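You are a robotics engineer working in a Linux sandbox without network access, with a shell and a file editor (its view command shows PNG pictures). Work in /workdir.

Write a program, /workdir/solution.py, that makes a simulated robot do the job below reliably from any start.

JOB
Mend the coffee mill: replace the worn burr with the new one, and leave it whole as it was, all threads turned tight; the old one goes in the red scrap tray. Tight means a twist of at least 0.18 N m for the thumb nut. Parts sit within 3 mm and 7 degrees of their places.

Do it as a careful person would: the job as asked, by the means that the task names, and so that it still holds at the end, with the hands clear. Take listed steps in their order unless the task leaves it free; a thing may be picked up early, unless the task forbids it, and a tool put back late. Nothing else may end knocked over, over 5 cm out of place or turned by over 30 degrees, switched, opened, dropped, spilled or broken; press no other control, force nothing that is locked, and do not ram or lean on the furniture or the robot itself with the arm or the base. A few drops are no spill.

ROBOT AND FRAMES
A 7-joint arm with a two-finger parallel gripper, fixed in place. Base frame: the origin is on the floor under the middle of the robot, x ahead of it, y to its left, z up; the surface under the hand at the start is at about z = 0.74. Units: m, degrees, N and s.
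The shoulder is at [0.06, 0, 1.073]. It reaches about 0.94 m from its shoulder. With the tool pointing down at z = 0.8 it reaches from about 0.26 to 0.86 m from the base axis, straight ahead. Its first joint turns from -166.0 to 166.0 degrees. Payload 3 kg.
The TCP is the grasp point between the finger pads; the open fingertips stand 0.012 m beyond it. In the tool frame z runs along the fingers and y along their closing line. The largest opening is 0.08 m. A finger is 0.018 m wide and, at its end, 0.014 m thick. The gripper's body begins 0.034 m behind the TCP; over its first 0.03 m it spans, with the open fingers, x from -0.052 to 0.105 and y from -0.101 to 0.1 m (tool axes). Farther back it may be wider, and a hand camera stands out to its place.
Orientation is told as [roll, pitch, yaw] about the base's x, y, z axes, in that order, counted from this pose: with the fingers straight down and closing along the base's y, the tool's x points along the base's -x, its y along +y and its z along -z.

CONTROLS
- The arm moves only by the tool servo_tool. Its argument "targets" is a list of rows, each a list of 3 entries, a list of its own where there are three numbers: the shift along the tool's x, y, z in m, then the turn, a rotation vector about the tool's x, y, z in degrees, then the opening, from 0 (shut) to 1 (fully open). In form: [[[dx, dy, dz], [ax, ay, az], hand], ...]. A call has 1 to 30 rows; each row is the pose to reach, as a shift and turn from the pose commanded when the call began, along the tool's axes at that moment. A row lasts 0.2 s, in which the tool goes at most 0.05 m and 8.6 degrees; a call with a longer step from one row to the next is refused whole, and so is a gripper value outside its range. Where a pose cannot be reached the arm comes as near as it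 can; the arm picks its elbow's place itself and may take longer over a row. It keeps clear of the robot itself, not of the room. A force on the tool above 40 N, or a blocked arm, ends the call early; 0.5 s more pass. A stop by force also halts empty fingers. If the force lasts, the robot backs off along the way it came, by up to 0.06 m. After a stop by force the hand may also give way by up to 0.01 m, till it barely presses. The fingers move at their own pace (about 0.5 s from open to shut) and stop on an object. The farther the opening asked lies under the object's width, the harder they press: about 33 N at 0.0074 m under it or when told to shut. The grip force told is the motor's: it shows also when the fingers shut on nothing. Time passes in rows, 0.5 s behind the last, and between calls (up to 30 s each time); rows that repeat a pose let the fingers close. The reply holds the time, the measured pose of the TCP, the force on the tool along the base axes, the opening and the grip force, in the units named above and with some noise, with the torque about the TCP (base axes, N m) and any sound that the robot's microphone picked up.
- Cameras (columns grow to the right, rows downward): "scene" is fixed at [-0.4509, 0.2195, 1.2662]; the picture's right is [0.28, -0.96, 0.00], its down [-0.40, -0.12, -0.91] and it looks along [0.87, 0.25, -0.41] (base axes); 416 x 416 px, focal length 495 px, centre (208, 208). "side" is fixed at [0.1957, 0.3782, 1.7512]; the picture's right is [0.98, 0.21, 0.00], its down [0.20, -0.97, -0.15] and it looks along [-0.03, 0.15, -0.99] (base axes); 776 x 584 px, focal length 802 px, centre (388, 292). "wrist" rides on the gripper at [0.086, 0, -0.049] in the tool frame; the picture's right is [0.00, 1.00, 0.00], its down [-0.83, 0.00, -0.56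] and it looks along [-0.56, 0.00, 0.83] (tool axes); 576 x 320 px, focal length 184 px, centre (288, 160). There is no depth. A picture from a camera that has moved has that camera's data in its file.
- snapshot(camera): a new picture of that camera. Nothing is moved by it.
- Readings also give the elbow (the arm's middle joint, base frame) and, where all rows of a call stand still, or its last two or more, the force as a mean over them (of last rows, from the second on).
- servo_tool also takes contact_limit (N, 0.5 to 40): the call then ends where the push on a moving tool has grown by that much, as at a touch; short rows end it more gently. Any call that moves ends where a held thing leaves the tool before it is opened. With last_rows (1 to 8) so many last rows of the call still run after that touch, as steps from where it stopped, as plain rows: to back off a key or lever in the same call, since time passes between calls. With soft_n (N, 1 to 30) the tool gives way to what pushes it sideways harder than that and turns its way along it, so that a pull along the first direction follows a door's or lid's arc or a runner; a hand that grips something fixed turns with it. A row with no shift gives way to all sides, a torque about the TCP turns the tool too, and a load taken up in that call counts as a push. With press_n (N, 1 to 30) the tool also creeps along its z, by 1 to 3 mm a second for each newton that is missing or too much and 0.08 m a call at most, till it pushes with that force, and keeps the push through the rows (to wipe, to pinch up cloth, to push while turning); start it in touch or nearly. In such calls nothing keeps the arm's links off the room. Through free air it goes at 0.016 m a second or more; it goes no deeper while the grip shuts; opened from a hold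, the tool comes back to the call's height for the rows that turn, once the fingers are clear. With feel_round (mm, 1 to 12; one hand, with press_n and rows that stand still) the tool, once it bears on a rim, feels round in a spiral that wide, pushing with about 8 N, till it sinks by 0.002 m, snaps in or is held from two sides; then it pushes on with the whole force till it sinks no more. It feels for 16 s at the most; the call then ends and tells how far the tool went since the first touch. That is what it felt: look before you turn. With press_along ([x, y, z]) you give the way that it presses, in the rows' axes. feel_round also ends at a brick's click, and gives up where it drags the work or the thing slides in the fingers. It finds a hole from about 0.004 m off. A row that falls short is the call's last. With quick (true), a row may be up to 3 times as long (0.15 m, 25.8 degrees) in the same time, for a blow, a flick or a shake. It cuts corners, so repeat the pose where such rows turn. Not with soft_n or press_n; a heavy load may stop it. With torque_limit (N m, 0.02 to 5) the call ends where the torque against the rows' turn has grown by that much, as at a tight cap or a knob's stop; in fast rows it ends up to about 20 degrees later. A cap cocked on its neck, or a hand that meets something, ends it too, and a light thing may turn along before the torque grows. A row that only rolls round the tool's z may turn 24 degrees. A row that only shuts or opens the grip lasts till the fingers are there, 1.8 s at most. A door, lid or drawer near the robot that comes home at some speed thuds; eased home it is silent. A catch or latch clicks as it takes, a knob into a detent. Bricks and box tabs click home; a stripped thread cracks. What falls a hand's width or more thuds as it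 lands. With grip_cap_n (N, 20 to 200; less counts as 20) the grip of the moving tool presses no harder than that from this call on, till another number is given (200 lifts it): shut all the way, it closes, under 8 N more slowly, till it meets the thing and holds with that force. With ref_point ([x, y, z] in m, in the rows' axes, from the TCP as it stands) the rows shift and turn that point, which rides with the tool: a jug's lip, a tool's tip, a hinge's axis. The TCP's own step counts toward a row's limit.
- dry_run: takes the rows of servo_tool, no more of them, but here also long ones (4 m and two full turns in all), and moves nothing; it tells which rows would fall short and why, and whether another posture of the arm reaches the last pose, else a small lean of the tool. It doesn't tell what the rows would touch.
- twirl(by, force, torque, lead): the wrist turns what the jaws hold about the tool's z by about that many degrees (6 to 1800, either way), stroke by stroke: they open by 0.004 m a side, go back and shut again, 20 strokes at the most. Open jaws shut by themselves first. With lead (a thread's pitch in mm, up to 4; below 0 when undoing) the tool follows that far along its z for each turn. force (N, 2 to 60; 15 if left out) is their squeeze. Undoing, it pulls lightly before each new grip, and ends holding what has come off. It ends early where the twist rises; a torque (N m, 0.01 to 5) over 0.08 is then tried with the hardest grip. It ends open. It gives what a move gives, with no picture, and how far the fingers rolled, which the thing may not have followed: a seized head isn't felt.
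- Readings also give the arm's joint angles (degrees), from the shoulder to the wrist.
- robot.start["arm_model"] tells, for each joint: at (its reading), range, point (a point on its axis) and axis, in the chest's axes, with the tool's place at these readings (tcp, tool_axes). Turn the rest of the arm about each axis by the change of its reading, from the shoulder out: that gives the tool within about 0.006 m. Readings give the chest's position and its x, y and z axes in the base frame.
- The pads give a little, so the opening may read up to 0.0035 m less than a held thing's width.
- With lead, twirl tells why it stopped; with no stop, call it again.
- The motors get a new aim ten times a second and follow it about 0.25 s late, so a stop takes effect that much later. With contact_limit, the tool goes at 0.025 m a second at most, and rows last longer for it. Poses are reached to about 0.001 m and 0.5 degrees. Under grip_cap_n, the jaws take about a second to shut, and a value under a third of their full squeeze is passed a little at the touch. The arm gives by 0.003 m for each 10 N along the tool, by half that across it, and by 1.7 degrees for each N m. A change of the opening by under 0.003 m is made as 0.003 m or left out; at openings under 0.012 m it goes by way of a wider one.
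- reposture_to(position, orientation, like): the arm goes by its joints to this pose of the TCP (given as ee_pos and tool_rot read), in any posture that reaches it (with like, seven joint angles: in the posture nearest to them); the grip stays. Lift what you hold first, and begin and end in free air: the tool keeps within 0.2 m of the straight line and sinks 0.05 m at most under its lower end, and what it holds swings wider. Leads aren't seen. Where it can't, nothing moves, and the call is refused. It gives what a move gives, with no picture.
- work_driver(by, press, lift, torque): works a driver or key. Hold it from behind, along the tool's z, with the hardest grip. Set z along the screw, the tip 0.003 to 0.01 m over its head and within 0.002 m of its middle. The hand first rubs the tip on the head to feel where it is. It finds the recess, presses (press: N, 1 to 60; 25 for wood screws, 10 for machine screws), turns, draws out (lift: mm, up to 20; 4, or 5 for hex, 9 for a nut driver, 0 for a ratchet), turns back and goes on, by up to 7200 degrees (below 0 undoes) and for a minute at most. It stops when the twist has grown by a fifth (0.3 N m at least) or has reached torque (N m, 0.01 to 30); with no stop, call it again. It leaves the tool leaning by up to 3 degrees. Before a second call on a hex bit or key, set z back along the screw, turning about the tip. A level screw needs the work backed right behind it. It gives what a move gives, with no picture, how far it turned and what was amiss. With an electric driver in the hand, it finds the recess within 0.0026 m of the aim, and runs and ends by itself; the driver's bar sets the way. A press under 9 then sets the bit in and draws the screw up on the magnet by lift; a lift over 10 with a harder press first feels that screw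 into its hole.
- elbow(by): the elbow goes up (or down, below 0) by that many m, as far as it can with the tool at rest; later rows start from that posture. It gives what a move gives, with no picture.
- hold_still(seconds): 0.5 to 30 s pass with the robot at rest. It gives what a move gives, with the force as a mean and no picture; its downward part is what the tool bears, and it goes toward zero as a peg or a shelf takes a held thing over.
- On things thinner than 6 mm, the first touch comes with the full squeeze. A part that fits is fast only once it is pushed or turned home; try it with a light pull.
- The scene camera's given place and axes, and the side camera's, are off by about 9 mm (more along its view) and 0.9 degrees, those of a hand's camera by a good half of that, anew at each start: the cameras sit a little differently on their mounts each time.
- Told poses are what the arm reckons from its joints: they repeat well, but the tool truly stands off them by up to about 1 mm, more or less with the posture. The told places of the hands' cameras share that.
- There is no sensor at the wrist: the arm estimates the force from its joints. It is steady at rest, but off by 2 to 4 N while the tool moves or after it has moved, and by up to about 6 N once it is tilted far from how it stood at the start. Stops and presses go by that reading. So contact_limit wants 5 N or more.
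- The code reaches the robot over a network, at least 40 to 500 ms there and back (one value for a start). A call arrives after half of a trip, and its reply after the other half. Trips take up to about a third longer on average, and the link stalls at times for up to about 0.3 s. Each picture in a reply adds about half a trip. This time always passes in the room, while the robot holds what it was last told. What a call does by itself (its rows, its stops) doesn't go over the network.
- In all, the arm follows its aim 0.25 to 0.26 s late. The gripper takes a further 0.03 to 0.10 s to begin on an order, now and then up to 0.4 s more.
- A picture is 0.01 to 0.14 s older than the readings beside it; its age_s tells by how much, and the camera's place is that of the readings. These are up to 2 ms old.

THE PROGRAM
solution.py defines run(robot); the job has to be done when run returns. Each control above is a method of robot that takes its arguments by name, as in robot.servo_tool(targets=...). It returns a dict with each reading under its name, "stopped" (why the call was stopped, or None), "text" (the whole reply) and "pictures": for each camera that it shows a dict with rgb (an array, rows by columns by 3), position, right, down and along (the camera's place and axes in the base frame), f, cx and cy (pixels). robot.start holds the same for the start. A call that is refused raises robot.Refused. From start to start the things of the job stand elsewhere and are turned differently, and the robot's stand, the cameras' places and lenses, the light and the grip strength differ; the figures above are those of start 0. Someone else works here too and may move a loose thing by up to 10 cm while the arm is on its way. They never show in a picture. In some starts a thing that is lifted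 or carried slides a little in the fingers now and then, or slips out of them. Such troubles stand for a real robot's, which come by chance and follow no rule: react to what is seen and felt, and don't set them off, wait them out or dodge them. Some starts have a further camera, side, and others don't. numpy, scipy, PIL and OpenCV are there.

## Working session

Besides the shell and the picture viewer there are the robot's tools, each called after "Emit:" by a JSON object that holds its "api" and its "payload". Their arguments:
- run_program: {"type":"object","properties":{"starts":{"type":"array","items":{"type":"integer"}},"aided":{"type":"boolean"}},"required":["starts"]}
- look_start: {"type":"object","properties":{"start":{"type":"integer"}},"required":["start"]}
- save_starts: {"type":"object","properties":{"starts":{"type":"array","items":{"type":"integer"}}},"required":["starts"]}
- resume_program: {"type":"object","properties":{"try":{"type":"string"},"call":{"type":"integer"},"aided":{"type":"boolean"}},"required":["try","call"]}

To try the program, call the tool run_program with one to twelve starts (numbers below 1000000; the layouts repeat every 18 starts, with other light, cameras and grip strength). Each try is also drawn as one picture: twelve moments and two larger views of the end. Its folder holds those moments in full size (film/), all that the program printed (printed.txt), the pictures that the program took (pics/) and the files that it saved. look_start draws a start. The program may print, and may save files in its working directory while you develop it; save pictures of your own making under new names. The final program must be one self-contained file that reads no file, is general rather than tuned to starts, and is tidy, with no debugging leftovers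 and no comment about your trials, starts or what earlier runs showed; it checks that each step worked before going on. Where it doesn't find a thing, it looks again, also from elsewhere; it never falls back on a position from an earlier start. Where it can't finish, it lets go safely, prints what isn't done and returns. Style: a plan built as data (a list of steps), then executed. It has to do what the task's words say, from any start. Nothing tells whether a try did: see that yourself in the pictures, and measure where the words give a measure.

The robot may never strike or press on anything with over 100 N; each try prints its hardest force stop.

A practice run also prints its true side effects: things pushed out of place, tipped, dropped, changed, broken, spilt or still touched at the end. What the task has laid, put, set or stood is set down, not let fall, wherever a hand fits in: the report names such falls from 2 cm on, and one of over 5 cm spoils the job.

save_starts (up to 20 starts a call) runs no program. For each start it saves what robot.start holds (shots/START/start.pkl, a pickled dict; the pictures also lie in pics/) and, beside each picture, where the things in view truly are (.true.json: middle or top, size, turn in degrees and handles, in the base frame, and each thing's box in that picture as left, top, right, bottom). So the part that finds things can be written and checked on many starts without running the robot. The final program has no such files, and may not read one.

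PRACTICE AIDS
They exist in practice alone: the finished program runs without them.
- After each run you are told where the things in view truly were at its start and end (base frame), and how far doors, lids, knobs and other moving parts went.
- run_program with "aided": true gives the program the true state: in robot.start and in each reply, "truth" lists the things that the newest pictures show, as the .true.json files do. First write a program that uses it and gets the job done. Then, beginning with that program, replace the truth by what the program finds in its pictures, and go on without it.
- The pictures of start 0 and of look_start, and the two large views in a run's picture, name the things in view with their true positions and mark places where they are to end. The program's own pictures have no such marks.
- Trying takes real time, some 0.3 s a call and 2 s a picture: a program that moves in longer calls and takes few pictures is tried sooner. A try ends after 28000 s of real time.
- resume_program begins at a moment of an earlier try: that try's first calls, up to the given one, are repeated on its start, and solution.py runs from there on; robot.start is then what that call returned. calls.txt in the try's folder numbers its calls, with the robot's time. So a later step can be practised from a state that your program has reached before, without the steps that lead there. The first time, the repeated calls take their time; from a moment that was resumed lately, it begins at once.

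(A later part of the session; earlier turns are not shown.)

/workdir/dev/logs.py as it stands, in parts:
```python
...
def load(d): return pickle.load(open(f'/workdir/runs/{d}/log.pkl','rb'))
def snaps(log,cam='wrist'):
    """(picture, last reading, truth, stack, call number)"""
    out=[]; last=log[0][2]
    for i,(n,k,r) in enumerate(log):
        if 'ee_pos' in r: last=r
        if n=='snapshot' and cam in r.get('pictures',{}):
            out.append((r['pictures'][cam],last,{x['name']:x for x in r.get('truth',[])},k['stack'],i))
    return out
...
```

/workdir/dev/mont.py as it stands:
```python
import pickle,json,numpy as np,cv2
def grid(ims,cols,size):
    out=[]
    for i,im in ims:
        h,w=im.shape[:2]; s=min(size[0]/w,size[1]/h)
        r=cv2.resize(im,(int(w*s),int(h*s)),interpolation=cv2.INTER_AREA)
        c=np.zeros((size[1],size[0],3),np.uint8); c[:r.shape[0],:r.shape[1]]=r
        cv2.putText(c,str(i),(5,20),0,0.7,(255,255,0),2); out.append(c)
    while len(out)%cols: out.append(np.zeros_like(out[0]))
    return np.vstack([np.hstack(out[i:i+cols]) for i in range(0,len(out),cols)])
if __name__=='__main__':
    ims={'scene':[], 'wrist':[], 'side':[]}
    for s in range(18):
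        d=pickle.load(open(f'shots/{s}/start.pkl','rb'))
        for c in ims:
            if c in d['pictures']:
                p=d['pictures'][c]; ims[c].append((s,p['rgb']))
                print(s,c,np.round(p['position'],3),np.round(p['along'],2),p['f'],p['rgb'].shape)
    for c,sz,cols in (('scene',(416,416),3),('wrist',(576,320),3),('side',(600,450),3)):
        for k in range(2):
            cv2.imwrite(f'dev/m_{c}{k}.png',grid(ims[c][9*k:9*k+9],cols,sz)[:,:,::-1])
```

```bash
cd /workdir; ls; ls runs; wc src/* dev/*.py; cat src/a_head.py src/b_arm.py
```

```text
dev
pics
runs
shots
solution.py
src
start0
002_start7
003_start7
004_start7
005_start7
006_start7
007_start7
008_start7
009_start0
009_start1
009_start10
009_start11
009_start12
009_start2
009_start3
009_start4
009_start5
009_start6
009_start8
009_start9
  101   296  2580 src/a_head.py
  170   847  7690 src/b_arm.py
  113   617  4948 src/c_shapes.py
  142   870  7413 src/d_vision.py
   25    70  1292 dev/armvis.py
   41   137  2112 dev/base.py
   33   100  1690 dev/logs.py
   21    57  1082 dev/mont.py
   29    83  1626 dev/ortho.py
   18    52   816 dev/overview.py
   28   121  1029 dev/rec.py
    9    38   524 dev/show.py
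   23    54  1216 dev/survey.py
   14    31   645 dev/t1.py
   30    72  1725 dev/t2.py
   18    51  1097 dev/tri.py
   17    36   931 dev/zoom0.py
  832  3532 38416 total
"""Replace the burr of a hand coffee mill.

The hand camera finds the mill, the tray and the parts by fitting their outlines to its
pictures.  Every grasp is chosen for reach and clearance, and every step of PLAN checks
its own result.  Lengths are in metres, angles in degrees, poses are 4 x 4 matrices.
"""
from dataclasses import dataclass

import cv2
import numpy as np
from scipy.spatial.transform import Rotation

UP = np.array([0.0, 0.0, 1.0])


class Failed(Exception):
    """A step cannot be finished."""


class Slipped(Exception):
    """The held part has left the fingers."""


# ---------------------------------------------------------------------------- geometry

def pose(position=(0, 0, 0), turn=(0, 0, 0)):
    """The pose with this position and this rotation vector."""
    result = np.eye(4)
    result[:3, :3] = cv2.Rodrigues(np.radians(np.asarray(turn, float)))[0]
    result[:3, 3] = position
    return result


def upright(position, yaw=0.0):
    return pose(position, (0, 0, yaw))


FINGERS_DOWN = pose(turn=(0, 180, 0))


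def tool_pose(position, yaw, lean=0.0):
    """The tool pointing down; a positive lean about its closing line lifts the camera."""
    return upright(position, yaw) @ FINGERS_DOWN @ pose(turn=(0, lean, 0))


def raised(frame, by):
    return pose(UP * by) @ frame


def at_height(frame, z):
    return raised(frame, z - frame[2, 3])


def inverse(frame):
    return np.linalg.inv(frame)


def apply(frame, points):
    return np.asarray(points) @ frame[:3, :3].T + frame[:3, 3]


def turn_of(frame):
    return Rotation.from_matrix(frame[:3, :3]).as_rotvec(degrees=True)


def bearing(vector):
    return np.degrees(np.arctan2(vector[1], vector[0]))


def heading(angle):
    """Level unit vectors at these bearings."""
    angle = np.radians(angle)
    return np.stack([np.cos(angle), np.sin(angle), np.zeros_like(angle)], -1)


def wrap(angle):
    return (angle + 180.0) % 360.0 - 180.0


def tilt_of(frame):
    return np.degrees(np.arccos(np.clip(frame[2, 2], -1, 1)))


def apart(a, b):
    """The level distance between two poses."""
    return np.linalg.norm(a[:2, 3] - b[:2, 3])


def grid(*ranges):
    """All combinations of the given values, one to a row."""
    return np.stack(np.meshgrid(*ranges, indexing="ij"), -1).reshape(-1, len(ranges))


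def box_distance(points, low, high):
    outside = np.maximum(np.subtract(low, points), np.subtract(points, high))
    return np.linalg.norm(np.maximum(outside, 0), axis=-1) + np.minimum(outside.max(-1), 0)


def box_corners(low, high):
    return grid(*zip(low, high))


# ----------------------------------------------------------------------------- the arm

FULL_OPENING = 0.08
FINGERTIP = 0.012
HAND_BOXES = (((-0.031, -0.103, -0.125), (0.031, 0.103, -0.035)),      # body
              ((-0.053, -0.020, -0.075), (-0.030, 0.020, -0.034)),     # block on its back
              ((0.030, -0.020, -0.095), (0.115, 0.020, -0.036)),       # camera
              ((-0.045, -0.095, -0.165), (0.045, 0.045, -0.105)))      # flange


def finger_boxes(opening):
    half = opening / 2
    boxes = []
    for near, far, thick in ((-0.010, FINGERTIP, 0.016), (-0.036, -0.010, 0.028)):
        boxes.append(((-0.011, half, near), (0.011, half + thick, far)))
        boxes.append(((-0.011, -half - thick, near), (0.011, -half, far)))
    return tuple(boxes)


class Kinematics:
    """The arm's joints, and its links as capsules."""

    def __init__(self, start):
        model = start["arm_model"]
        chest = pose(start["chest position"])
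        chest[:3, :3] = np.transpose(start["chest axes"])
        self.zero = np.array(model["at"])
        self.low, self.high = np.transpose(model["range"])
        self.points = apply(chest, model["point"])
        self.axes = np.array(model["axis"]) @ chest[:3, :3].T
        tool = pose(model["tcp"])
        tool[:3, :3] = Rotation.from_matrix(np.transpose(model["tool_axes"])).as_matrix()
        self.tool = chest @ tool
        self.shoulder = self.points[1]
        self.roll_middle = (self.low[6] + self.high[6]) / 2
        elbow, wrist, head = self.points[3], self.points[5], self.points[6]
        hinge, forearm, side, down = self.axes[3:]
        self.capsules = ((2, self.shoulder, elbow, 0.075),
                         (3, elbow - 0.05 * hinge, elbow + 0.05 * hinge, 0.07),
                         (3, elbow, wrist - 0.2 * forearm, 0.075),
                         (4, wrist - 0.2 * forearm, wrist + 0.085 * side, 0.058),
                         (5, wrist, head, 0.065),
                         (5, head - 0.04 * down, head + 0.09 * down, 0.052))

    def links(self, joints):
        frames, frame = [], np.eye(4)
        for point, axis, angle in zip(self.points, self.axes, joints - self.zero):
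            step = pose(turn=axis * angle)
            step[:3, 3] = point - step[:3, :3] @ point
            frame = frame @ step
            frames.append(frame)
        return np.array(frames)

    def forward(self, joints):
        return self.links(joints)[-1] @ self.tool

    def solve(self, target, seed):
        """Joints that reach the target with the seed's third joint, or None."""
        joints, free = np.array(seed, float), [0, 1, 3, 4, 5, 6]
        for _ in range(30):
            links = self.links(joints)
            tool = links[-1] @ self.tool
            error = np.r_[target[:3, 3] - tool[:3, 3], 0.3 * np.radians(turn_of(target @ inverse(tool)))]
            if np.linalg.norm(error) < 2e-4:
                inside = np.all(joints > self.low + 8) and np.all(joints < self.high - 8)
                return joints if inside and joints[3] > 42 else None
            axes = np.einsum("nij,nj->ni", links[:, :3, :3], self.axes)
            points = np.einsum("nij,nj->ni", links[:, :3, :3], self.points) + links[:, :3, 3]
            jacobian = np.c_[np.cross(axes, tool[:3, 3] - points), 0.3 * axes][free]
            step = np.degrees(np.linalg.solve(jacobian @ jacobian.T + 1e-4 * np.eye(6), jacobian @ error))
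            joints[free] += step * min(1, 25 / np.abs(step).max())
        return None

    def posture(self, target, swing=0.0):
        """Joints for the target with the elbow up and swung sideways by about that much."""
        azimuth = bearing(target[:3, 3] - self.shoulder)
        roll = wrap(azimuth - bearing(target[:3, 1]) + 90 - self.roll_middle) + self.roll_middle
        return self.solve(target, [azimuth - swing / 2, 20, swing, 100, 0, 60, roll])

    def link_clearance(self, joints, cloud):
        links, nearest = self.links(joints), np.inf
        for link, a, b, radius in self.capsules:
            a, b = apply(links[link], [a, b])
            along = np.clip((cloud - a) @ (b - a) / np.sum((b - a) ** 2), 0, 1)
            nearest = min(nearest, np.linalg.norm(cloud - a - along[:, None] * (b - a), axis=1).min() - radius)
        return nearest


def clearance(tool, boxes, cloud):
    """The least distance from boxes that ride with the tool to the points of a cloud."""
    local = apply(inverse(tool), cloud)
    local = local[np.sum(local ** 2, 1) < 0.25 ** 2]
    return min(box_distance(local, *box).min(initial=0.1) for box in boxes)


class Arm:
    """The robot's controls in terms of poses in the base frame."""

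    def __init__(self, robot):
        self.robot = robot
        self.kinematics = Kinematics(robot.start)
        self.reading = robot.start
        self.aim = self.tool
        self.opening = min(self.width, FULL_OPENING)
        self.holding = False

    @property
    def tool(self):
        frame = pose(self.reading["ee_pos"])
        frame[:3, :3] = Rotation.from_euler("xyz", self.reading["tool_rot"], degrees=True).as_matrix()
        return frame @ FINGERS_DOWN

    @property
    def joints(self):
        return np.array(self.reading["joint angles"])

    @property
    def width(self):
        return self.reading["grip_width"]

    @property
    def force(self):
        return np.array(self.reading.get("mean force", self.reading["ft_force"]))

    def _note(self, reply, aim):
        """Takes in a reply, and tells whether the call ran to its end."""
        self.reading = reply
        astray = np.linalg.norm(aim[:3, 3] - self.tool[:3, 3]) > 0.003
        self.aim = self.tool if reply["stopped"] or astray else aim
        if self.holding and self.width < 0.004:
            self.holding = False
            raise Slipped
        return not reply["stopped"]

    def rows(self, rows, **options):
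        """Runs rows of (shift, turn, opening), given in the tool's axes."""
        targets = [[np.asarray(shift, float).tolist(), np.asarray(turn, float).tolist(), opening / FULL_OPENING]
                   for shift, turn, opening in rows]
        self.opening = rows[-1][2]
        return self._note(self.robot.servo_tool(targets=targets, **options), self.aim @ pose(*rows[-1][:2]))

    def line(self, target, step=0.025, **options):
        """Moves straight to the target; False if something stopped the tool on the way."""
        change = inverse(self.aim) @ target
        shift, turn = change[:3, 3], turn_of(change)
        count = int(np.clip(np.ceil(max(np.linalg.norm(shift) / step, np.linalg.norm(turn) / 7)), 1, 29))
        shares = np.minimum(np.arange(1, count + 2) / count, 1)
        return self.rows([(shift * share, turn * share, self.opening) for share in shares], **options)

    def settle(self, target):
        """Goes to a near target and takes out what the joints leave over."""
        self.line(target, step=0.01)
        for _ in range(2):
            miss = target[:3, 3] - self.tool[:3, 3]
            if np.linalg.norm(miss) < 0.0003:
                break
            self.line(pose(miss) @ self.aim)

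    def swing(self, target, joints):
        """Goes by the joints to the target, in the given posture."""
        angles = Rotation.from_matrix((target @ FINGERS_DOWN)[:3, :3]).as_euler("xyz", degrees=True)
        reply = self.robot.reposture_to(position=target[:3, 3].tolist(), orientation=angles.tolist(),
                                        like=joints.tolist())
        return self._note(reply, target)

    def set_fingers(self, opening, **options):
        self.holding = False
        self.rows([((0, 0, 0), (0, 0, 0), opening)] * 2, **options)
```

```bash
cd /workdir; cat src/c_shapes.py src/d_vision.py; cat dev/logs.py dev/rec.py dev/survey.py
```

```text
# ------------------------------------------------------------------------------ shapes

class Lathe:
    """A solid turned about an upright axis from (radius, height) corners, foot first."""

    def __init__(self, corners, bore=0.0, rings=None, at=(0, 0, 0)):
        self.radii, self.heights = np.transpose(corners) / 1000
        self.bore, self.at = bore / 1000, np.divide(at, 1000)
        ends = [(bore, corners[0][1]), (bore, corners[-1][1])] if bore else []
        self.rings = np.divide(list(corners if rings is None else rings) + ends, 1000)

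    def contains(self, points):
        x, y, z = np.moveaxis(points - self.at, -1, 0)
        radius = np.hypot(x, y)
        return ((z > self.heights[0] + 2e-4) & (z < self.heights[-1] - 2e-4) & (radius > self.bore + 2e-4)
                & (radius < np.interp(z, self.heights, self.radii) - 2e-4))

    def lines(self, eye, spacing):
        """Points and tangents of its rings and of its flanks as seen from the eye."""
        for radius, height in self.rings:
            count = int(max(10, 2 * np.pi * radius / spacing))
            angles = np.arange(count) * 360 / count
            yield self.at + radius * heading(angles) + height * UP, heading(angles + 90)
        eye = eye - self.at
        for r0, r1, z0, z1 in zip(self.radii, self.radii[1:], self.heights, self.heights[1:]):
            cosine = (r0 + (r1 - r0) / (z1 - z0) * (eye[2] - z0)) / max(np.hypot(*eye[:2]), 1e-6)
            if abs(cosine) < 1:
                for side in (-1, 1):
                    out = heading(bearing(eye) + side * np.degrees(np.arccos(cosine)))
                    yield segment(self.at + r0 * out + z0 * UP, self.at + r1 * out + z1 * UP, spacing)

    def surface(self, spacing):
        count = int(np.ceil(np.ptp(self.heights) / spacing)) + 1
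        rings = []
        for z in np.linspace(self.heights[0], self.heights[-1], count):
            radius = np.interp(z, self.heights, self.radii)
            angles = np.linspace(0, 360, int(2 * np.pi * radius / spacing) + 6, endpoint=False)
            rings.append(self.at + radius * heading(angles) + z * UP)
        return np.vstack(rings)


class Block:
    """A box between two corners."""

    def __init__(self, low, high):
        self.low, self.high = np.divide(low, 1000), np.divide(high, 1000)

    def contains(self, points):
        return np.all((points > self.low + 2e-4) & (points < self.high - 2e-4), -1)

    def lines(self, eye, spacing):
        corners = box_corners(self.low, self.high)
        for i in range(8):
            for bit in (1, 2, 4):
                if not i & bit:
                    yield segment(corners[i], corners[i | bit], spacing)

    def surface(self, spacing):
        points = grid(*(np.linspace(a, b, int(np.ceil((b - a) / spacing)) + 1) for a, b in zip(self.low, self.high)))
        return points[~self.contains(points)]


class Sheet:
    """A flat, convex piece of card; it hides nothing."""

    def __init__(self, *corners):
        self.corners = np.divide(corners, 1000)

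    def contains(self, points):
        return np.zeros(points.shape[:-1], bool)

    def lines(self, eye, spacing):
        for a, b in zip(self.corners, np.roll(self.corners, 1, 0)):
            yield segment(a, b, spacing)

    def surface(self, spacing):
        a, b, c, d = self.corners[[0, 1, 2, -1]]
        s, t = grid(*(np.linspace(0, 1, int(np.linalg.norm(e) / spacing) + 2) for e in (b - a, d - a))).T[..., None]
        return (a + s * (b - a)) * (1 - t) + (d + s * (c - d)) * t


def segment(a, b, spacing):
    length = np.linalg.norm(b - a)
    count = int(round(length / spacing))
    return a + np.outer((np.arange(count) + 0.5) / max(count, 1), b - a), np.tile((b - a) / length, (count, 1))


class Shape:
    """Solids, given in millimetres, that make up one rigid thing."""

    def __init__(self, *solids, spacing=0.002):
        self.solids, self.spacing = solids, spacing
        self.cloud = np.vstack([solid.surface(max(0.006, spacing)) for solid in solids])
        self.box = self.cloud.min(0), self.cloud.max(0)

    def __add__(self, other):
        return Shape(*self.solids, *other.solids, spacing=max(self.spacing, other.spacing))

    def hides(self, points, eye, reach=0.1):
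        """Which of the points it hides from the eye."""
        rays = eye - points
        rays /= np.linalg.norm(rays, axis=1, keepdims=True)
        samples = points[:, None] + rays[:, None] * np.geomspace(0.001, reach, 28)[:, None]
        return np.any([solid.contains(samples).any(1) for solid in self.solids], 0)

    def outline(self, eye, spacing=None):
        """The edges that the eye sees, as points and tangents in the shape's own frame."""
        lines = [line for solid in self.solids for line in solid.lines(eye, spacing or self.spacing)]
        points, tangents = map(np.vstack, zip(*lines))
        seen = ~self.hides(points, eye)
        return points[seen], tangents[seen]


# ------------------------------------------------------------------------------ seeing

class View:
    """A picture and the place of its camera."""

    def __init__(self, picture, mount=np.eye(4), tool=None, opening=FULL_OPENING):
        self.told = pose(picture["position"])
        self.told[:3, :3] = np.transpose([picture["right"], picture["down"], picture["along"]])
        self.frame = self.told @ mount
        self.focal, self.centre = picture["f"], np.array([picture["cx"], picture["cy"]]) - 0.5
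        self.tool = tool
        self.rgb = cv2.GaussianBlur(np.asarray(picture["rgb"], np.float32) / 255, (0, 0), 0.6)
        self.tone = np.log(self.rgb + 0.12)
        self.tone += 0.8 * (self.tone - self.tone.mean(2, keepdims=True))
        self.usable = np.ones(self.rgb.shape[:2], np.float32)
        if tool is not None:
            for box in finger_boxes(opening):
                corners = self.project(apply(tool, box_corners(*box)))
                cv2.fillConvexPoly(self.usable, cv2.convexHull(corners.round().astype(np.int32)), 0)
        dx, dy = (cv2.Scharr(self.tone, -1, *order, scale=1 / 32) for order in ((1, 0), (0, 1)))
        twice = np.dstack([(dx * dx - dy * dy).mean(2), 2 * (dx * dy).mean(2)])
        self.energy = (dx * dx + dy * dy).mean(2)
        self.grain = twice * (self.usable / (self.energy + 0.03 ** 2))[..., None]

    @property
    def eye(self):
        return self.frame[:3, 3]

    def project(self, points, frame=None):
        frame = self.frame if frame is None else frame
        local = (points - frame[:3, 3]) @ frame[:3, :3]
        return self.centre + self.focal * local[..., :2] / np.maximum(local[..., 2:], 1e-3)

    def normals(self, points, tangents):
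        along = self.project(points + 1e-4 * tangents) - self.project(points)
        along /= np.linalg.norm(along, axis=-1, keepdims=True) + 1e-12
        return along[..., ::-1] * (1, -1)

    def pixel_size(self, point):
        return np.linalg.norm(point - self.eye) / self.focal

    @staticmethod
    def sample(image, pixels):
        flat = np.clip(pixels, -9, 9999).astype(np.float32).reshape(-1, 2)
        padded = np.resize(flat, (len(flat) // 1000 + 1, 1000, 2))
        values = cv2.remap(image, padded, None, cv2.INTER_LINEAR).reshape(-1, *image.shape[2:])
        return values[:len(flat)].reshape(pixels.shape[:-1] + image.shape[2:])

    def sees(self, points):
        return self.sample(self.usable, self.project(points)) > 0.99

    def edges(self, points, tangents, reach):
        """For each point of an outline: the best edge across it, its normal and its weight."""
        pixels, normals = self.project(points), self.normals(points, tangents)
        steps = np.arange(-reach - 1, reach + 1.25, 0.5)
        line = pixels[:, None] + steps[:, None] * normals[:, None]
        sideways = normals[:, None, ::-1] * (1, -1)
        profile = sum(self.sample(self.tone, line + side * sideways) for side in (-0.8, 0, 0.8)) / 3
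        slope = np.linalg.norm(profile[:, 2:] - profile[:, :-2], axis=2) / np.sqrt(3)
        before, here, after = slope[:, :-2], slope[:, 1:-1], slope[:, 2:]
        steps = steps[2:-2]
        merit = np.sqrt(here) * np.exp(-(steps / reach) ** 2) * (here >= before) * (here > after)
        best = np.arange(len(points)), merit.argmax(1)
        bend = np.maximum(2 * here[best] - before[best] - after[best], 1e-6)
        offset = steps[best[1]] + np.clip(0.25 * (after[best] - before[best]) / bend, -0.25, 0.25)
        found = pixels + offset[:, None] * normals
        weight = here[best] ** 2 / (here[best] ** 2 + 0.05 ** 2) * (merit[best] > 0)
        return found, normals, weight * (self.sample(self.usable, line[:, [0, -1]]).min(1) > 0.99)

    def outline(self, shape, frame, hidden_by=(), spacing=None):
        """The edges of a shape at this pose that nothing hides, in the base frame."""
        points, tangents = shape.outline(apply(inverse(frame), self.eye), spacing)
        points, tangents = apply(frame, points), tangents @ frame[:3, :3].T
        seen = np.ones(len(points), bool)
        for other, place in hidden_by:
            back = inverse(place)
            seen &= ~other.hides(apply(back, points), apply(back, self.eye), 0.3)
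        return points[seen], tangents[seen]

    def agreement(self, points, tangents, grain=None):
        """How well the picture's edges run along an outline, point by point (1 at best)."""
        nx, ny = np.moveaxis(self.normals(points, tangents), -1, 0)
        field = self.sample(self.grain if grain is None else grain, self.project(points))
        return field[..., 0] * (nx * nx - ny * ny) + field[..., 1] * 2 * nx * ny


def robust_step(residual, weight, spread, values, tolerance):
    """One Gauss-Newton step on pixel residuals, with a prior that holds the values near zero."""
    here = residual(values)
    jacobian = np.transpose([(residual(values + 1e-3 * unit) - here) / 1e-3 for unit in np.diag(spread)])
    step = np.zeros(len(values))
    for _ in range(4):
        trust = weight / (1 + ((here + jacobian @ step) / tolerance) ** 2) ** 2
        normal = jacobian.T * trust @ jacobian + np.eye(len(values))
        step = -np.linalg.solve(normal, jacobian.T * trust @ here + values / spread)
    return values + step * spread


def fit(views, shape, frame, spread, reaches=(4, 3, 2, 1.5), hidden_by=()):
    """Refines a shape's pose; spread tells how far it may shift and turn in its own axes."""
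    spread, values = np.maximum(spread, 1e-6), np.zeros(6)
    for reach in reaches:
        now, matches = frame @ pose(values[:3], values[3:]), []
        for view in views:
            points, tangents = view.outline(shape, now, hidden_by)
            matches.append((view, apply(inverse(now), points), *view.edges(points, tangents, reach)))

        def residual(trial):
            moved = frame @ pose(trial[:3], trial[3:])
            return np.concatenate([np.sum((view.project(apply(moved, points)) - found) * normals, 1)
                                   for view, points, found, normals, _ in matches])

        values = robust_step(residual, np.concatenate([m[-1] for m in matches]), spread, values, reach / 2)
    return frame @ pose(values[:3], values[3:])


def calibrate(views, shape, frame, reaches=(9, 6, 4, 3, 2, 1.5, 1.5)):
    """The error of the hand camera's mount and the pose of a fixed shape, from views all round it."""
    spread, values = np.array([0.01] * 3 + [1.0] * 3 + [0.02, 0.02, 10.0]), np.zeros(9)

    def poses(trial):
        return pose(trial[:3], trial[3:6]), frame @ upright((*trial[6:8], 0), trial[8])

    for reach in reaches:
        (mount, now), matches = poses(values), []
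        for view in views:
            view.frame = view.told @ mount
            points, tangents = view.outline(shape, now)
            matches.append((view, apply(inverse(now), points), *view.edges(points, tangents, reach)))

        def residual(trial):
            mount, moved = poses(trial)
            return np.concatenate([np.sum((view.project(apply(moved, points), view.told @ mount) - found) * normals, 1)
                                   for view, points, found, normals, _ in matches])

        values = robust_step(residual, np.concatenate([m[-1] for m in matches]), spread, values, reach / 2)
    mount, frame = poses(values)
    for view in views:
        view.frame = view.told @ mount
    return mount, frame

import pickle,glob,sys,numpy as np,cv2
sys.path.insert(0,'/workdir/dev'); sys.path.insert(0,'/workdir')
from mont import grid as montage
def load(d): return pickle.load(open(f'/workdir/runs/{d}/log.pkl','rb'))
def snaps(log,cam='wrist'):
    """(picture, last reading, truth, stack, call number)"""
    out=[]; last=log[0][2]
    for i,(n,k,r) in enumerate(log):
        if 'ee_pos' in r: last=r
        if n=='snapshot' and cam in r.get('pictures',{}):
            out.append((r['pictures'][cam],last,{x['name']:x for x in r.get('truth',[])},k['stack'],i))
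    return out
def save(ims,cols,size,name='z'):
    cv2.imwrite(f'/workdir/dev/{name}.png',montage(ims,cols,size)[:,:,::-1])
def build(*extra):
    import types
    src=''.join(open(f).read() for f in sorted(glob.glob('/workdir/src/*.py')))
    m=types.ModuleType('sol'); sys.modules['sol']=m; open('/tmp/sol.py','w').write(src); exec(compile(src,'/tmp/sol.py','exec'),m.__dict__); return m
S=build()
def tool_of(r):
    f=S.pose(r['ee_pos']); f[:3,:3]=S.Rotation.from_euler('xyz',r['tool_rot'],degrees=True).as_matrix(); return f@S.FINGERS_DOWN
def overlay(view,items,centre=None,half=60,k=5):
    im=(np.clip(view.rgb,0,1)*255).astype(np.uint8)
    if centre is None: u0=v0=0
    else:
        u0,v0=(view.project(np.array(centre))-half).round().astype(int)
        im=cv2.getRectSubPix(im,(2*half+1,2*half+1),(float(u0+half),float(v0+half)))
    im=cv2.resize(im,None,fx=k,fy=k,interpolation=cv2.INTER_CUBIC)
    for shape,frame in items:
        p,t=view.outline(shape,frame)
        for u in (view.project(p)-(u0,v0)+.5)*k:
            if abs(u).max()<5000: cv2.circle(im,(int(u[0]),int(u[1])),1,(0,255,255),-1)
    return im


# ---- practice only: record all replies
import pickle as _pk, time as _tm
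class _Rec:
    def __init__(s, robot):
        s._r = robot; s.start = robot.start; s.Refused = robot.Refused; s.log = [('start', {}, robot.start)]; s.tag = ''
    def __getattr__(s, name):
        f = getattr(s._r, name)
        def call(**k):
            import sys
            fr = sys._getframe(1); st = []
            while fr and len(st) < 7:
                st.append(fr.f_code.co_name); fr = fr.f_back
            try:
                r = f(**k)
            except s.Refused as e:
                s.log.append((name, dict(k, stack=st), {'refused': str(e)})); print('REFUSED', name, e); raise
            s.log.append((name, dict(k, stack=st), r))
            return r
        return call
_run = run
def run(robot):
    rec = _Rec(robot); t = _tm.time(); c = _tm.process_time()
    try:
        _run(rec)
    finally:
        _pk.dump(rec.log, open('log.pkl', 'wb')); print('real %.0f s, cpu %.0f s' % (_tm.time() - t, _tm.process_time() - c))
def run(robot):
    arm=Arm(robot); K=arm.kinematics
    T={x['name']:x for x in robot.start['truth']}
    c=np.array(T['thumb nut']['centre']); c[2]=0
    rng=np.random.default_rng(int(c[0]*1e5+robot.start['ee_pos'][0]*1e4))
    az=bearing(c-K.shoulder)
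    out=heading(az)
    def go(t):
        q=K.posture(t)
        if q is None: print('no IK',t[:3,3]); return False
        arm.swing(t,q); print(np.round(q-arm.joints),np.round((arm.tool-t)[:3,3]*1e3,1),arm.reading['clock']); return True
    go(tool_pose(c+UP*1.10-out*0.08+np.r_[rng.normal(0,.03,2),0],az)); robot.snapshot(camera='wrist')
    c[:2]+=rng.normal(0,.002,2)
    for rel,z in ((-75,.99),(45,.99),(165,.99),(135,.93),(45,.93),(-45,.93)):
        go(tool_pose(c+UP*z,az+rel)); robot.snapshot(camera='wrist')
    arm.set_fingers(0)
    t=tool_pose(c+UP*.918+heading(az-45)*0.0,az-45)
    arm.line(t); e=[np.round((arm.tool-t)[:3,3]*1e3,1)]
    for i in range(3):
        arm.line(pose(t[:3,3]-arm.tool[:3,3])@arm.aim); e.append(np.round((arm.tool-t)[:3,3]*1e3,1))
    print('settle',*e); f=arm.force
    arm.line(raised(t,-.016),step=.002,contact_limit=6); print('touch',arm.tool[2,3],arm.force-f,arm.reading['stopped'])
    arm.line(raised(t,.03))
```

```bash
cd /workdir; cat dev/t1.py dev/t2.py dev/ortho.py dev/mont.py; cat shots/3/pics/*scene*.true.json | head -c 3000; echo; cat runs/009_start3/printed.txt; ls runs/009_start3 runs/009_start3/pics
```

```text
from logs import *
L,B=S.Lathe,S.Block
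NUT=L([(12.5,143),(12.5,158)],bore=4.2)
HOP=L([(24,82),(24,90),(50,108)],rings=[(50,108)])
BOX=S.Shape(B((-53,-53,75),(53,53,82)),HOP,NUT,spacing=.003)
ims=[]
for s in (3,5):
    sn=snaps(load(f'009_start{s}')); T=sn[0][2]
    V=[S.View(p,tool=tool_of(r)) for p,r,*_ in sn]
    fr=S.upright((*T['thumb nut']['centre'][:2],.74),T['worn burr']['yaw']+90)
    mount,f2=S.calibrate(V[1:],S.Shape(NUT,HOP),fr)
    print(np.round(mount[:3,3]*1e3,2),np.round(S.turn_of(mount),2),np.round((f2-fr)[:3,3]*1e3,2))
    ims+=[(s,overlay(V[i],[(BOX,f2)],f2[:3,3]+(0,0,.1),100,3)) for i in (1,4,6)]
save(ims,3,(603,603))
from logs import *
from scipy.ndimage import maximum_filter
L,B=S.Lathe,S.Block
NUT=L([(12.5,146),(12.5,158)],bore=4.2,rings=[(12.5,158)])
HOP=L([(24,82),(24,90),(54,107)],rings=[(50,107),(54,107)])
TOP=B((-55,-55,76),(55,55,80))
full=S.Shape(NUT,HOP,TOP,L([(11,100),(11,143)],rings=[]))
rs=np.arange(2,62,.25)/1e3; zs=np.arange(-4,165,.5)/1e3
A=np.zeros((len(zs),len(rs)));Q=A.copy();n=0
for s in (1,2,3,4,5,6,8,9,10,11,12):
    sn=snaps(load(f'009_start{s}')); T=sn[0][2]
    V=[S.View(p,tool=tool_of(r)) for p,r,*_ in sn]
    fr=S.upright((*T['thumb nut']['centre'][:2],.74),T['worn burr']['yaw']+90)
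    mount,f2=S.calibrate(V[1:],S.Shape(NUT,HOP),fr,reaches=(12,9,6,4,3,2,1.5,1.5))
    print(s,np.round(mount[:3,3]*1e3,2),np.round(S.turn_of(mount),2),np.round((f2-fr)[:3,3]*1e3,2))
    f2[:3,:3]=fr[:3,:3]
    ang=np.arange(0,360,10.)
    sq=np.vstack([np.c_[np.ones(9),np.linspace(-.9,.9,9),np.zeros(9)]@S.upright(turn:=(0,0,0),k*90)[:3,:3].T for k in range(4)])
    sqt=np.vstack([np.tile([0,1.,0],(9,1))@S.upright((0,0,0),k*90)[:3,:3].T for k in range(4)])
    for v in V[1:]:
        for M,d,t in ((A,S.heading(ang),S.heading(ang+90)),(Q,sq,sqt)):
            P=S.apply(f2,rs[None,:,None,None]*d[None,None]+zs[:,None,None,None]*S.UP); Tn=np.broadcast_to(t@f2[:3,:3].T,P.shape)
            u=v.project(P); nn=v.normals(P,Tn)
            g=np.linalg.norm(v.sample(v.tone,u+.5*nn)-v.sample(v.tone,u-.5*nn),axis=-1)
            M+=np.sqrt(g).mean(-1)
        n+=1
ims=[]
for M,name in ((A,'ring'),(Q,'square')):
    M/=n; pk=(M==maximum_filter(M,(15,9)))&(M>np.percentile(M,80))
    print(name,[(float(rs[j]*1e3),float(zs[i]*1e3),round(float(M[i,j]),2)) for i,j in sorted(zip(*np.nonzero(pk)),key=lambda x:-M[x])[:16]])
import pickle,json,numpy as np,cv2,sys
sys.path.insert(0,'dev')
from mont import grid
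def proj(p,X):
    d=np.array(X)-p['position']; z=d@p['along']
    return np.stack([p['cx']+p['f']*(d@p['right'])/z,p['cy']+p['f']*(d@p['down'])/z],-1)
def things(s):
    T={}
    for c in ('scene','wrist','side'):
        try:
            for t in json.load(open(f'shots/{s}/pics/000_{c}.true.json'))['things']: T[t['name']]=t
        except FileNotFoundError: pass
    return T
if __name__=='__main__':
    ims=[]
    for s in range(18):
        d=pickle.load(open(f'shots/{s}/start.pkl','rb')); T=things(s)
        c=np.array(T['worn burr']['centre'][:2]); y=np.radians(T['worn burr']['yaw']+90)
        A=np.array([[np.cos(y),-np.sin(y)],[np.sin(y),np.cos(y)]])
        loc=lambda v:np.round((np.array(v[:2])-c)@A,3)
        print(s,'base',loc([0.06,0]),'burr',loc(T['new burr']['centre']),'tray',loc(T['scrap']['top']),'leaf',loc(T['fermenting jar leaflet']['centre']) if 'fermenting jar leaflet' in T else None, 'reach',[round(float(np.hypot(v[0]-.06,v[1])),3) for v in (c,T['new burr']['centre'],T['scrap']['top'])])
        g=np.stack(np.meshgrid(np.arange(-.35,.45,.0025),np.arange(.45,-.35,-.0025)),-1)
        X=np.concatenate([g@A.T+c,np.full(g.shape[:2]+(1,),.74)],-1)
        p=d['pictures']['side']; u=proj(p,X).astype(np.float32)
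        im=cv2.remap(p['rgb'],u[...,0],u[...,1],cv2.INTER_LINEAR)
        for k in range(-3,5):
            for j in range(-3,5): cv2.circle(im,(int((k*.1+.35)/.0025),int((.45-j*.1)/.0025)),1,(0,255,0),-1)
        ims.append((s,im))
    cv2.imwrite('dev/z.png',grid(ims,6,(320,320))[:,:,::-1])
import pickle,json,numpy as np,cv2
def grid(ims,cols,size):
    out=[]
    for i,im in ims:
        h,w=im.shape[:2]; s=min(size[0]/w,size[1]/h)
        r=cv2.resize(im,(int(w*s),int(h*s)),interpolation=cv2.INTER_AREA)
        c=np.zeros((size[1],size[0],3),np.uint8); c[:r.shape[0],:r.shape[1]]=r
        cv2.putText(c,str(i),(5,20),0,0.7,(255,255,0),2); out.append(c)
    while len(out)%cols: out.append(np.zeros_like(out[0]))
    return np.vstack([np.hstack(out[i:i+cols]) for i in range(0,len(out),cols)])
if __name__=='__main__':
    ims={'scene':[], 'wrist':[], 'side':[]}
    for s in range(18):
        d=pickle.load(open(f'shots/{s}/start.pkl','rb'))
        for c in ims:
            if c in d['pictures']:
                p=d['pictures'][c]; ims[c].append((s,p['rgb']))
                print(s,c,np.round(p['position'],3),np.round(p['along'],2),p['f'],p['rgb'].shape)
    for c,sz,cols in (('scene',(416,416),3),('wrist',(576,320),3),('side',(600,450),3)):
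        for k in range(2):
            cv2.imwrite(f'dev/m_{c}{k}.png',grid(ims[c][9*k:9*k+9],cols,sz)[:,:,::-1])
{"time_s": 0.0, "things": [{"name": "new burr", "centre": [0.554, -0.684, 0.762], "size": [0.033, 0.033, 0.045], "yaw": -97.0, "tilt": 0, "foot_top_z": [0.74, 0.785], "box": [348, 351, 373, 392]}, {"name": "mill crank", "centre": [0.575, -0.557, 0.882], "size": [0.092, 0.022, 0.031], "yaw": -75.0, "tilt": 0, "foot_top_z": [0.867, 0.898], "box": [288, 248, 343, 273]}, {"name": "thumb nut", "centre": [0.566, -0.523, 0.89], "size": [0.026, 0.026, 0.015], "yaw": -135.0, "tilt": 0, "foot_top_z": [0.883, 0.898], "box": [288, 238, 305, 251]}, {"name": "worn burr", "centre": [0.566, -0.523, 0.844], "size": [0.033, 0.033, 0.045], "yaw": -135.0, "tilt": 0, "foot_top_z": [0.822, 0.867], "box": [285, 260, 304, 283]}, {"name": "scrap", "top": [0.407, -0.519, 0.744], "size": [0.104, 0.079], "yaw": -47.0}]}
[-1. -0.  0.  0.  0. -0. -0.] [-0.3  0.3 -0.3] 2.4
[-1.  0.  1. -0. -1.  0.  0.] [0.3 0.1 0.1] 5.2
[ 1. -0. -2.  0.  1. -1. -1.] [0.5 0.2 0.3] 8.9
[-0. -0.  0. -0. -0.  0. -0.] [ 0.1  0.  -0.1] 12.7
[ 0.  0. -0. -0.  0.  0. -0.] [-0.4  0.1  0.1] 14.6
[-1.  0.  2. -0. -1.  0.  0.] [ 0.  -0.1 -0.1] 17.7
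[-2.  0.  2. -0. -2.  0.  1.] [-0.3  0.5  0.1] 20.7
settle [0.  0.4 0.7] [ 0.  -0.9 -0.8] [-0.1  0.3  0.3] [-0.1  0.3  0.2]
touch 0.9101 [0.6 0.7 0.2] stopped in row 7: the force on the tool changed by as much as was asked; the commanded pose now lies on the row's line, as far along as the tool got
real 36 s, cpu 0 s
runs/009_start3:
calls.txt
film
film.png
log.pkl
pics
printed.txt
solution.py

runs/009_start3/pics:
000_scene.json
000_scene.png
000_side.json
000_side.png
000_wrist.json
000_wrist.png
002_wrist.json
002_wrist.png
005_wrist.json
005_wrist.png
007_wrist.json
007_wrist.png
010_wrist.json
010_wrist.png
012_wrist.json
012_wrist.png
014_wrist.json
014_wrist.png
017_wrist.json
017_wrist.png
```

View /workdir/start0/pics/000_scene.png

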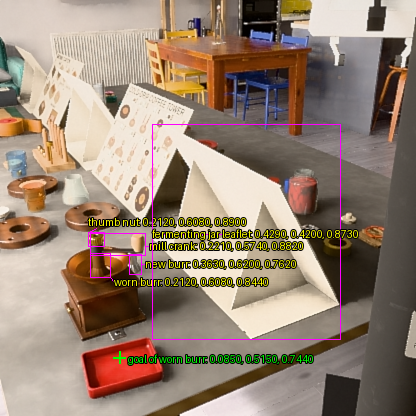

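```bash
cd /workdir; cat > dev/v1.py <<'E'
from logs import *
ims=[]
for s in (0,3,10,5):
    sn=snaps(load(f'009_start{s}'))
    ims+= [sn[0][0]['rgb'],sn[2][0]['rgb'],sn[5][0]['rgb']]
ims=[np.asarray(i) for i in ims]
cv2.imwrite('dev/z.png',np.vstack([np.hstack(ims[i:i+3]) for i in range(0,12,3)])[:,:,::-1])
E
python3 dev/v1.py
```

```text
(no output)
```

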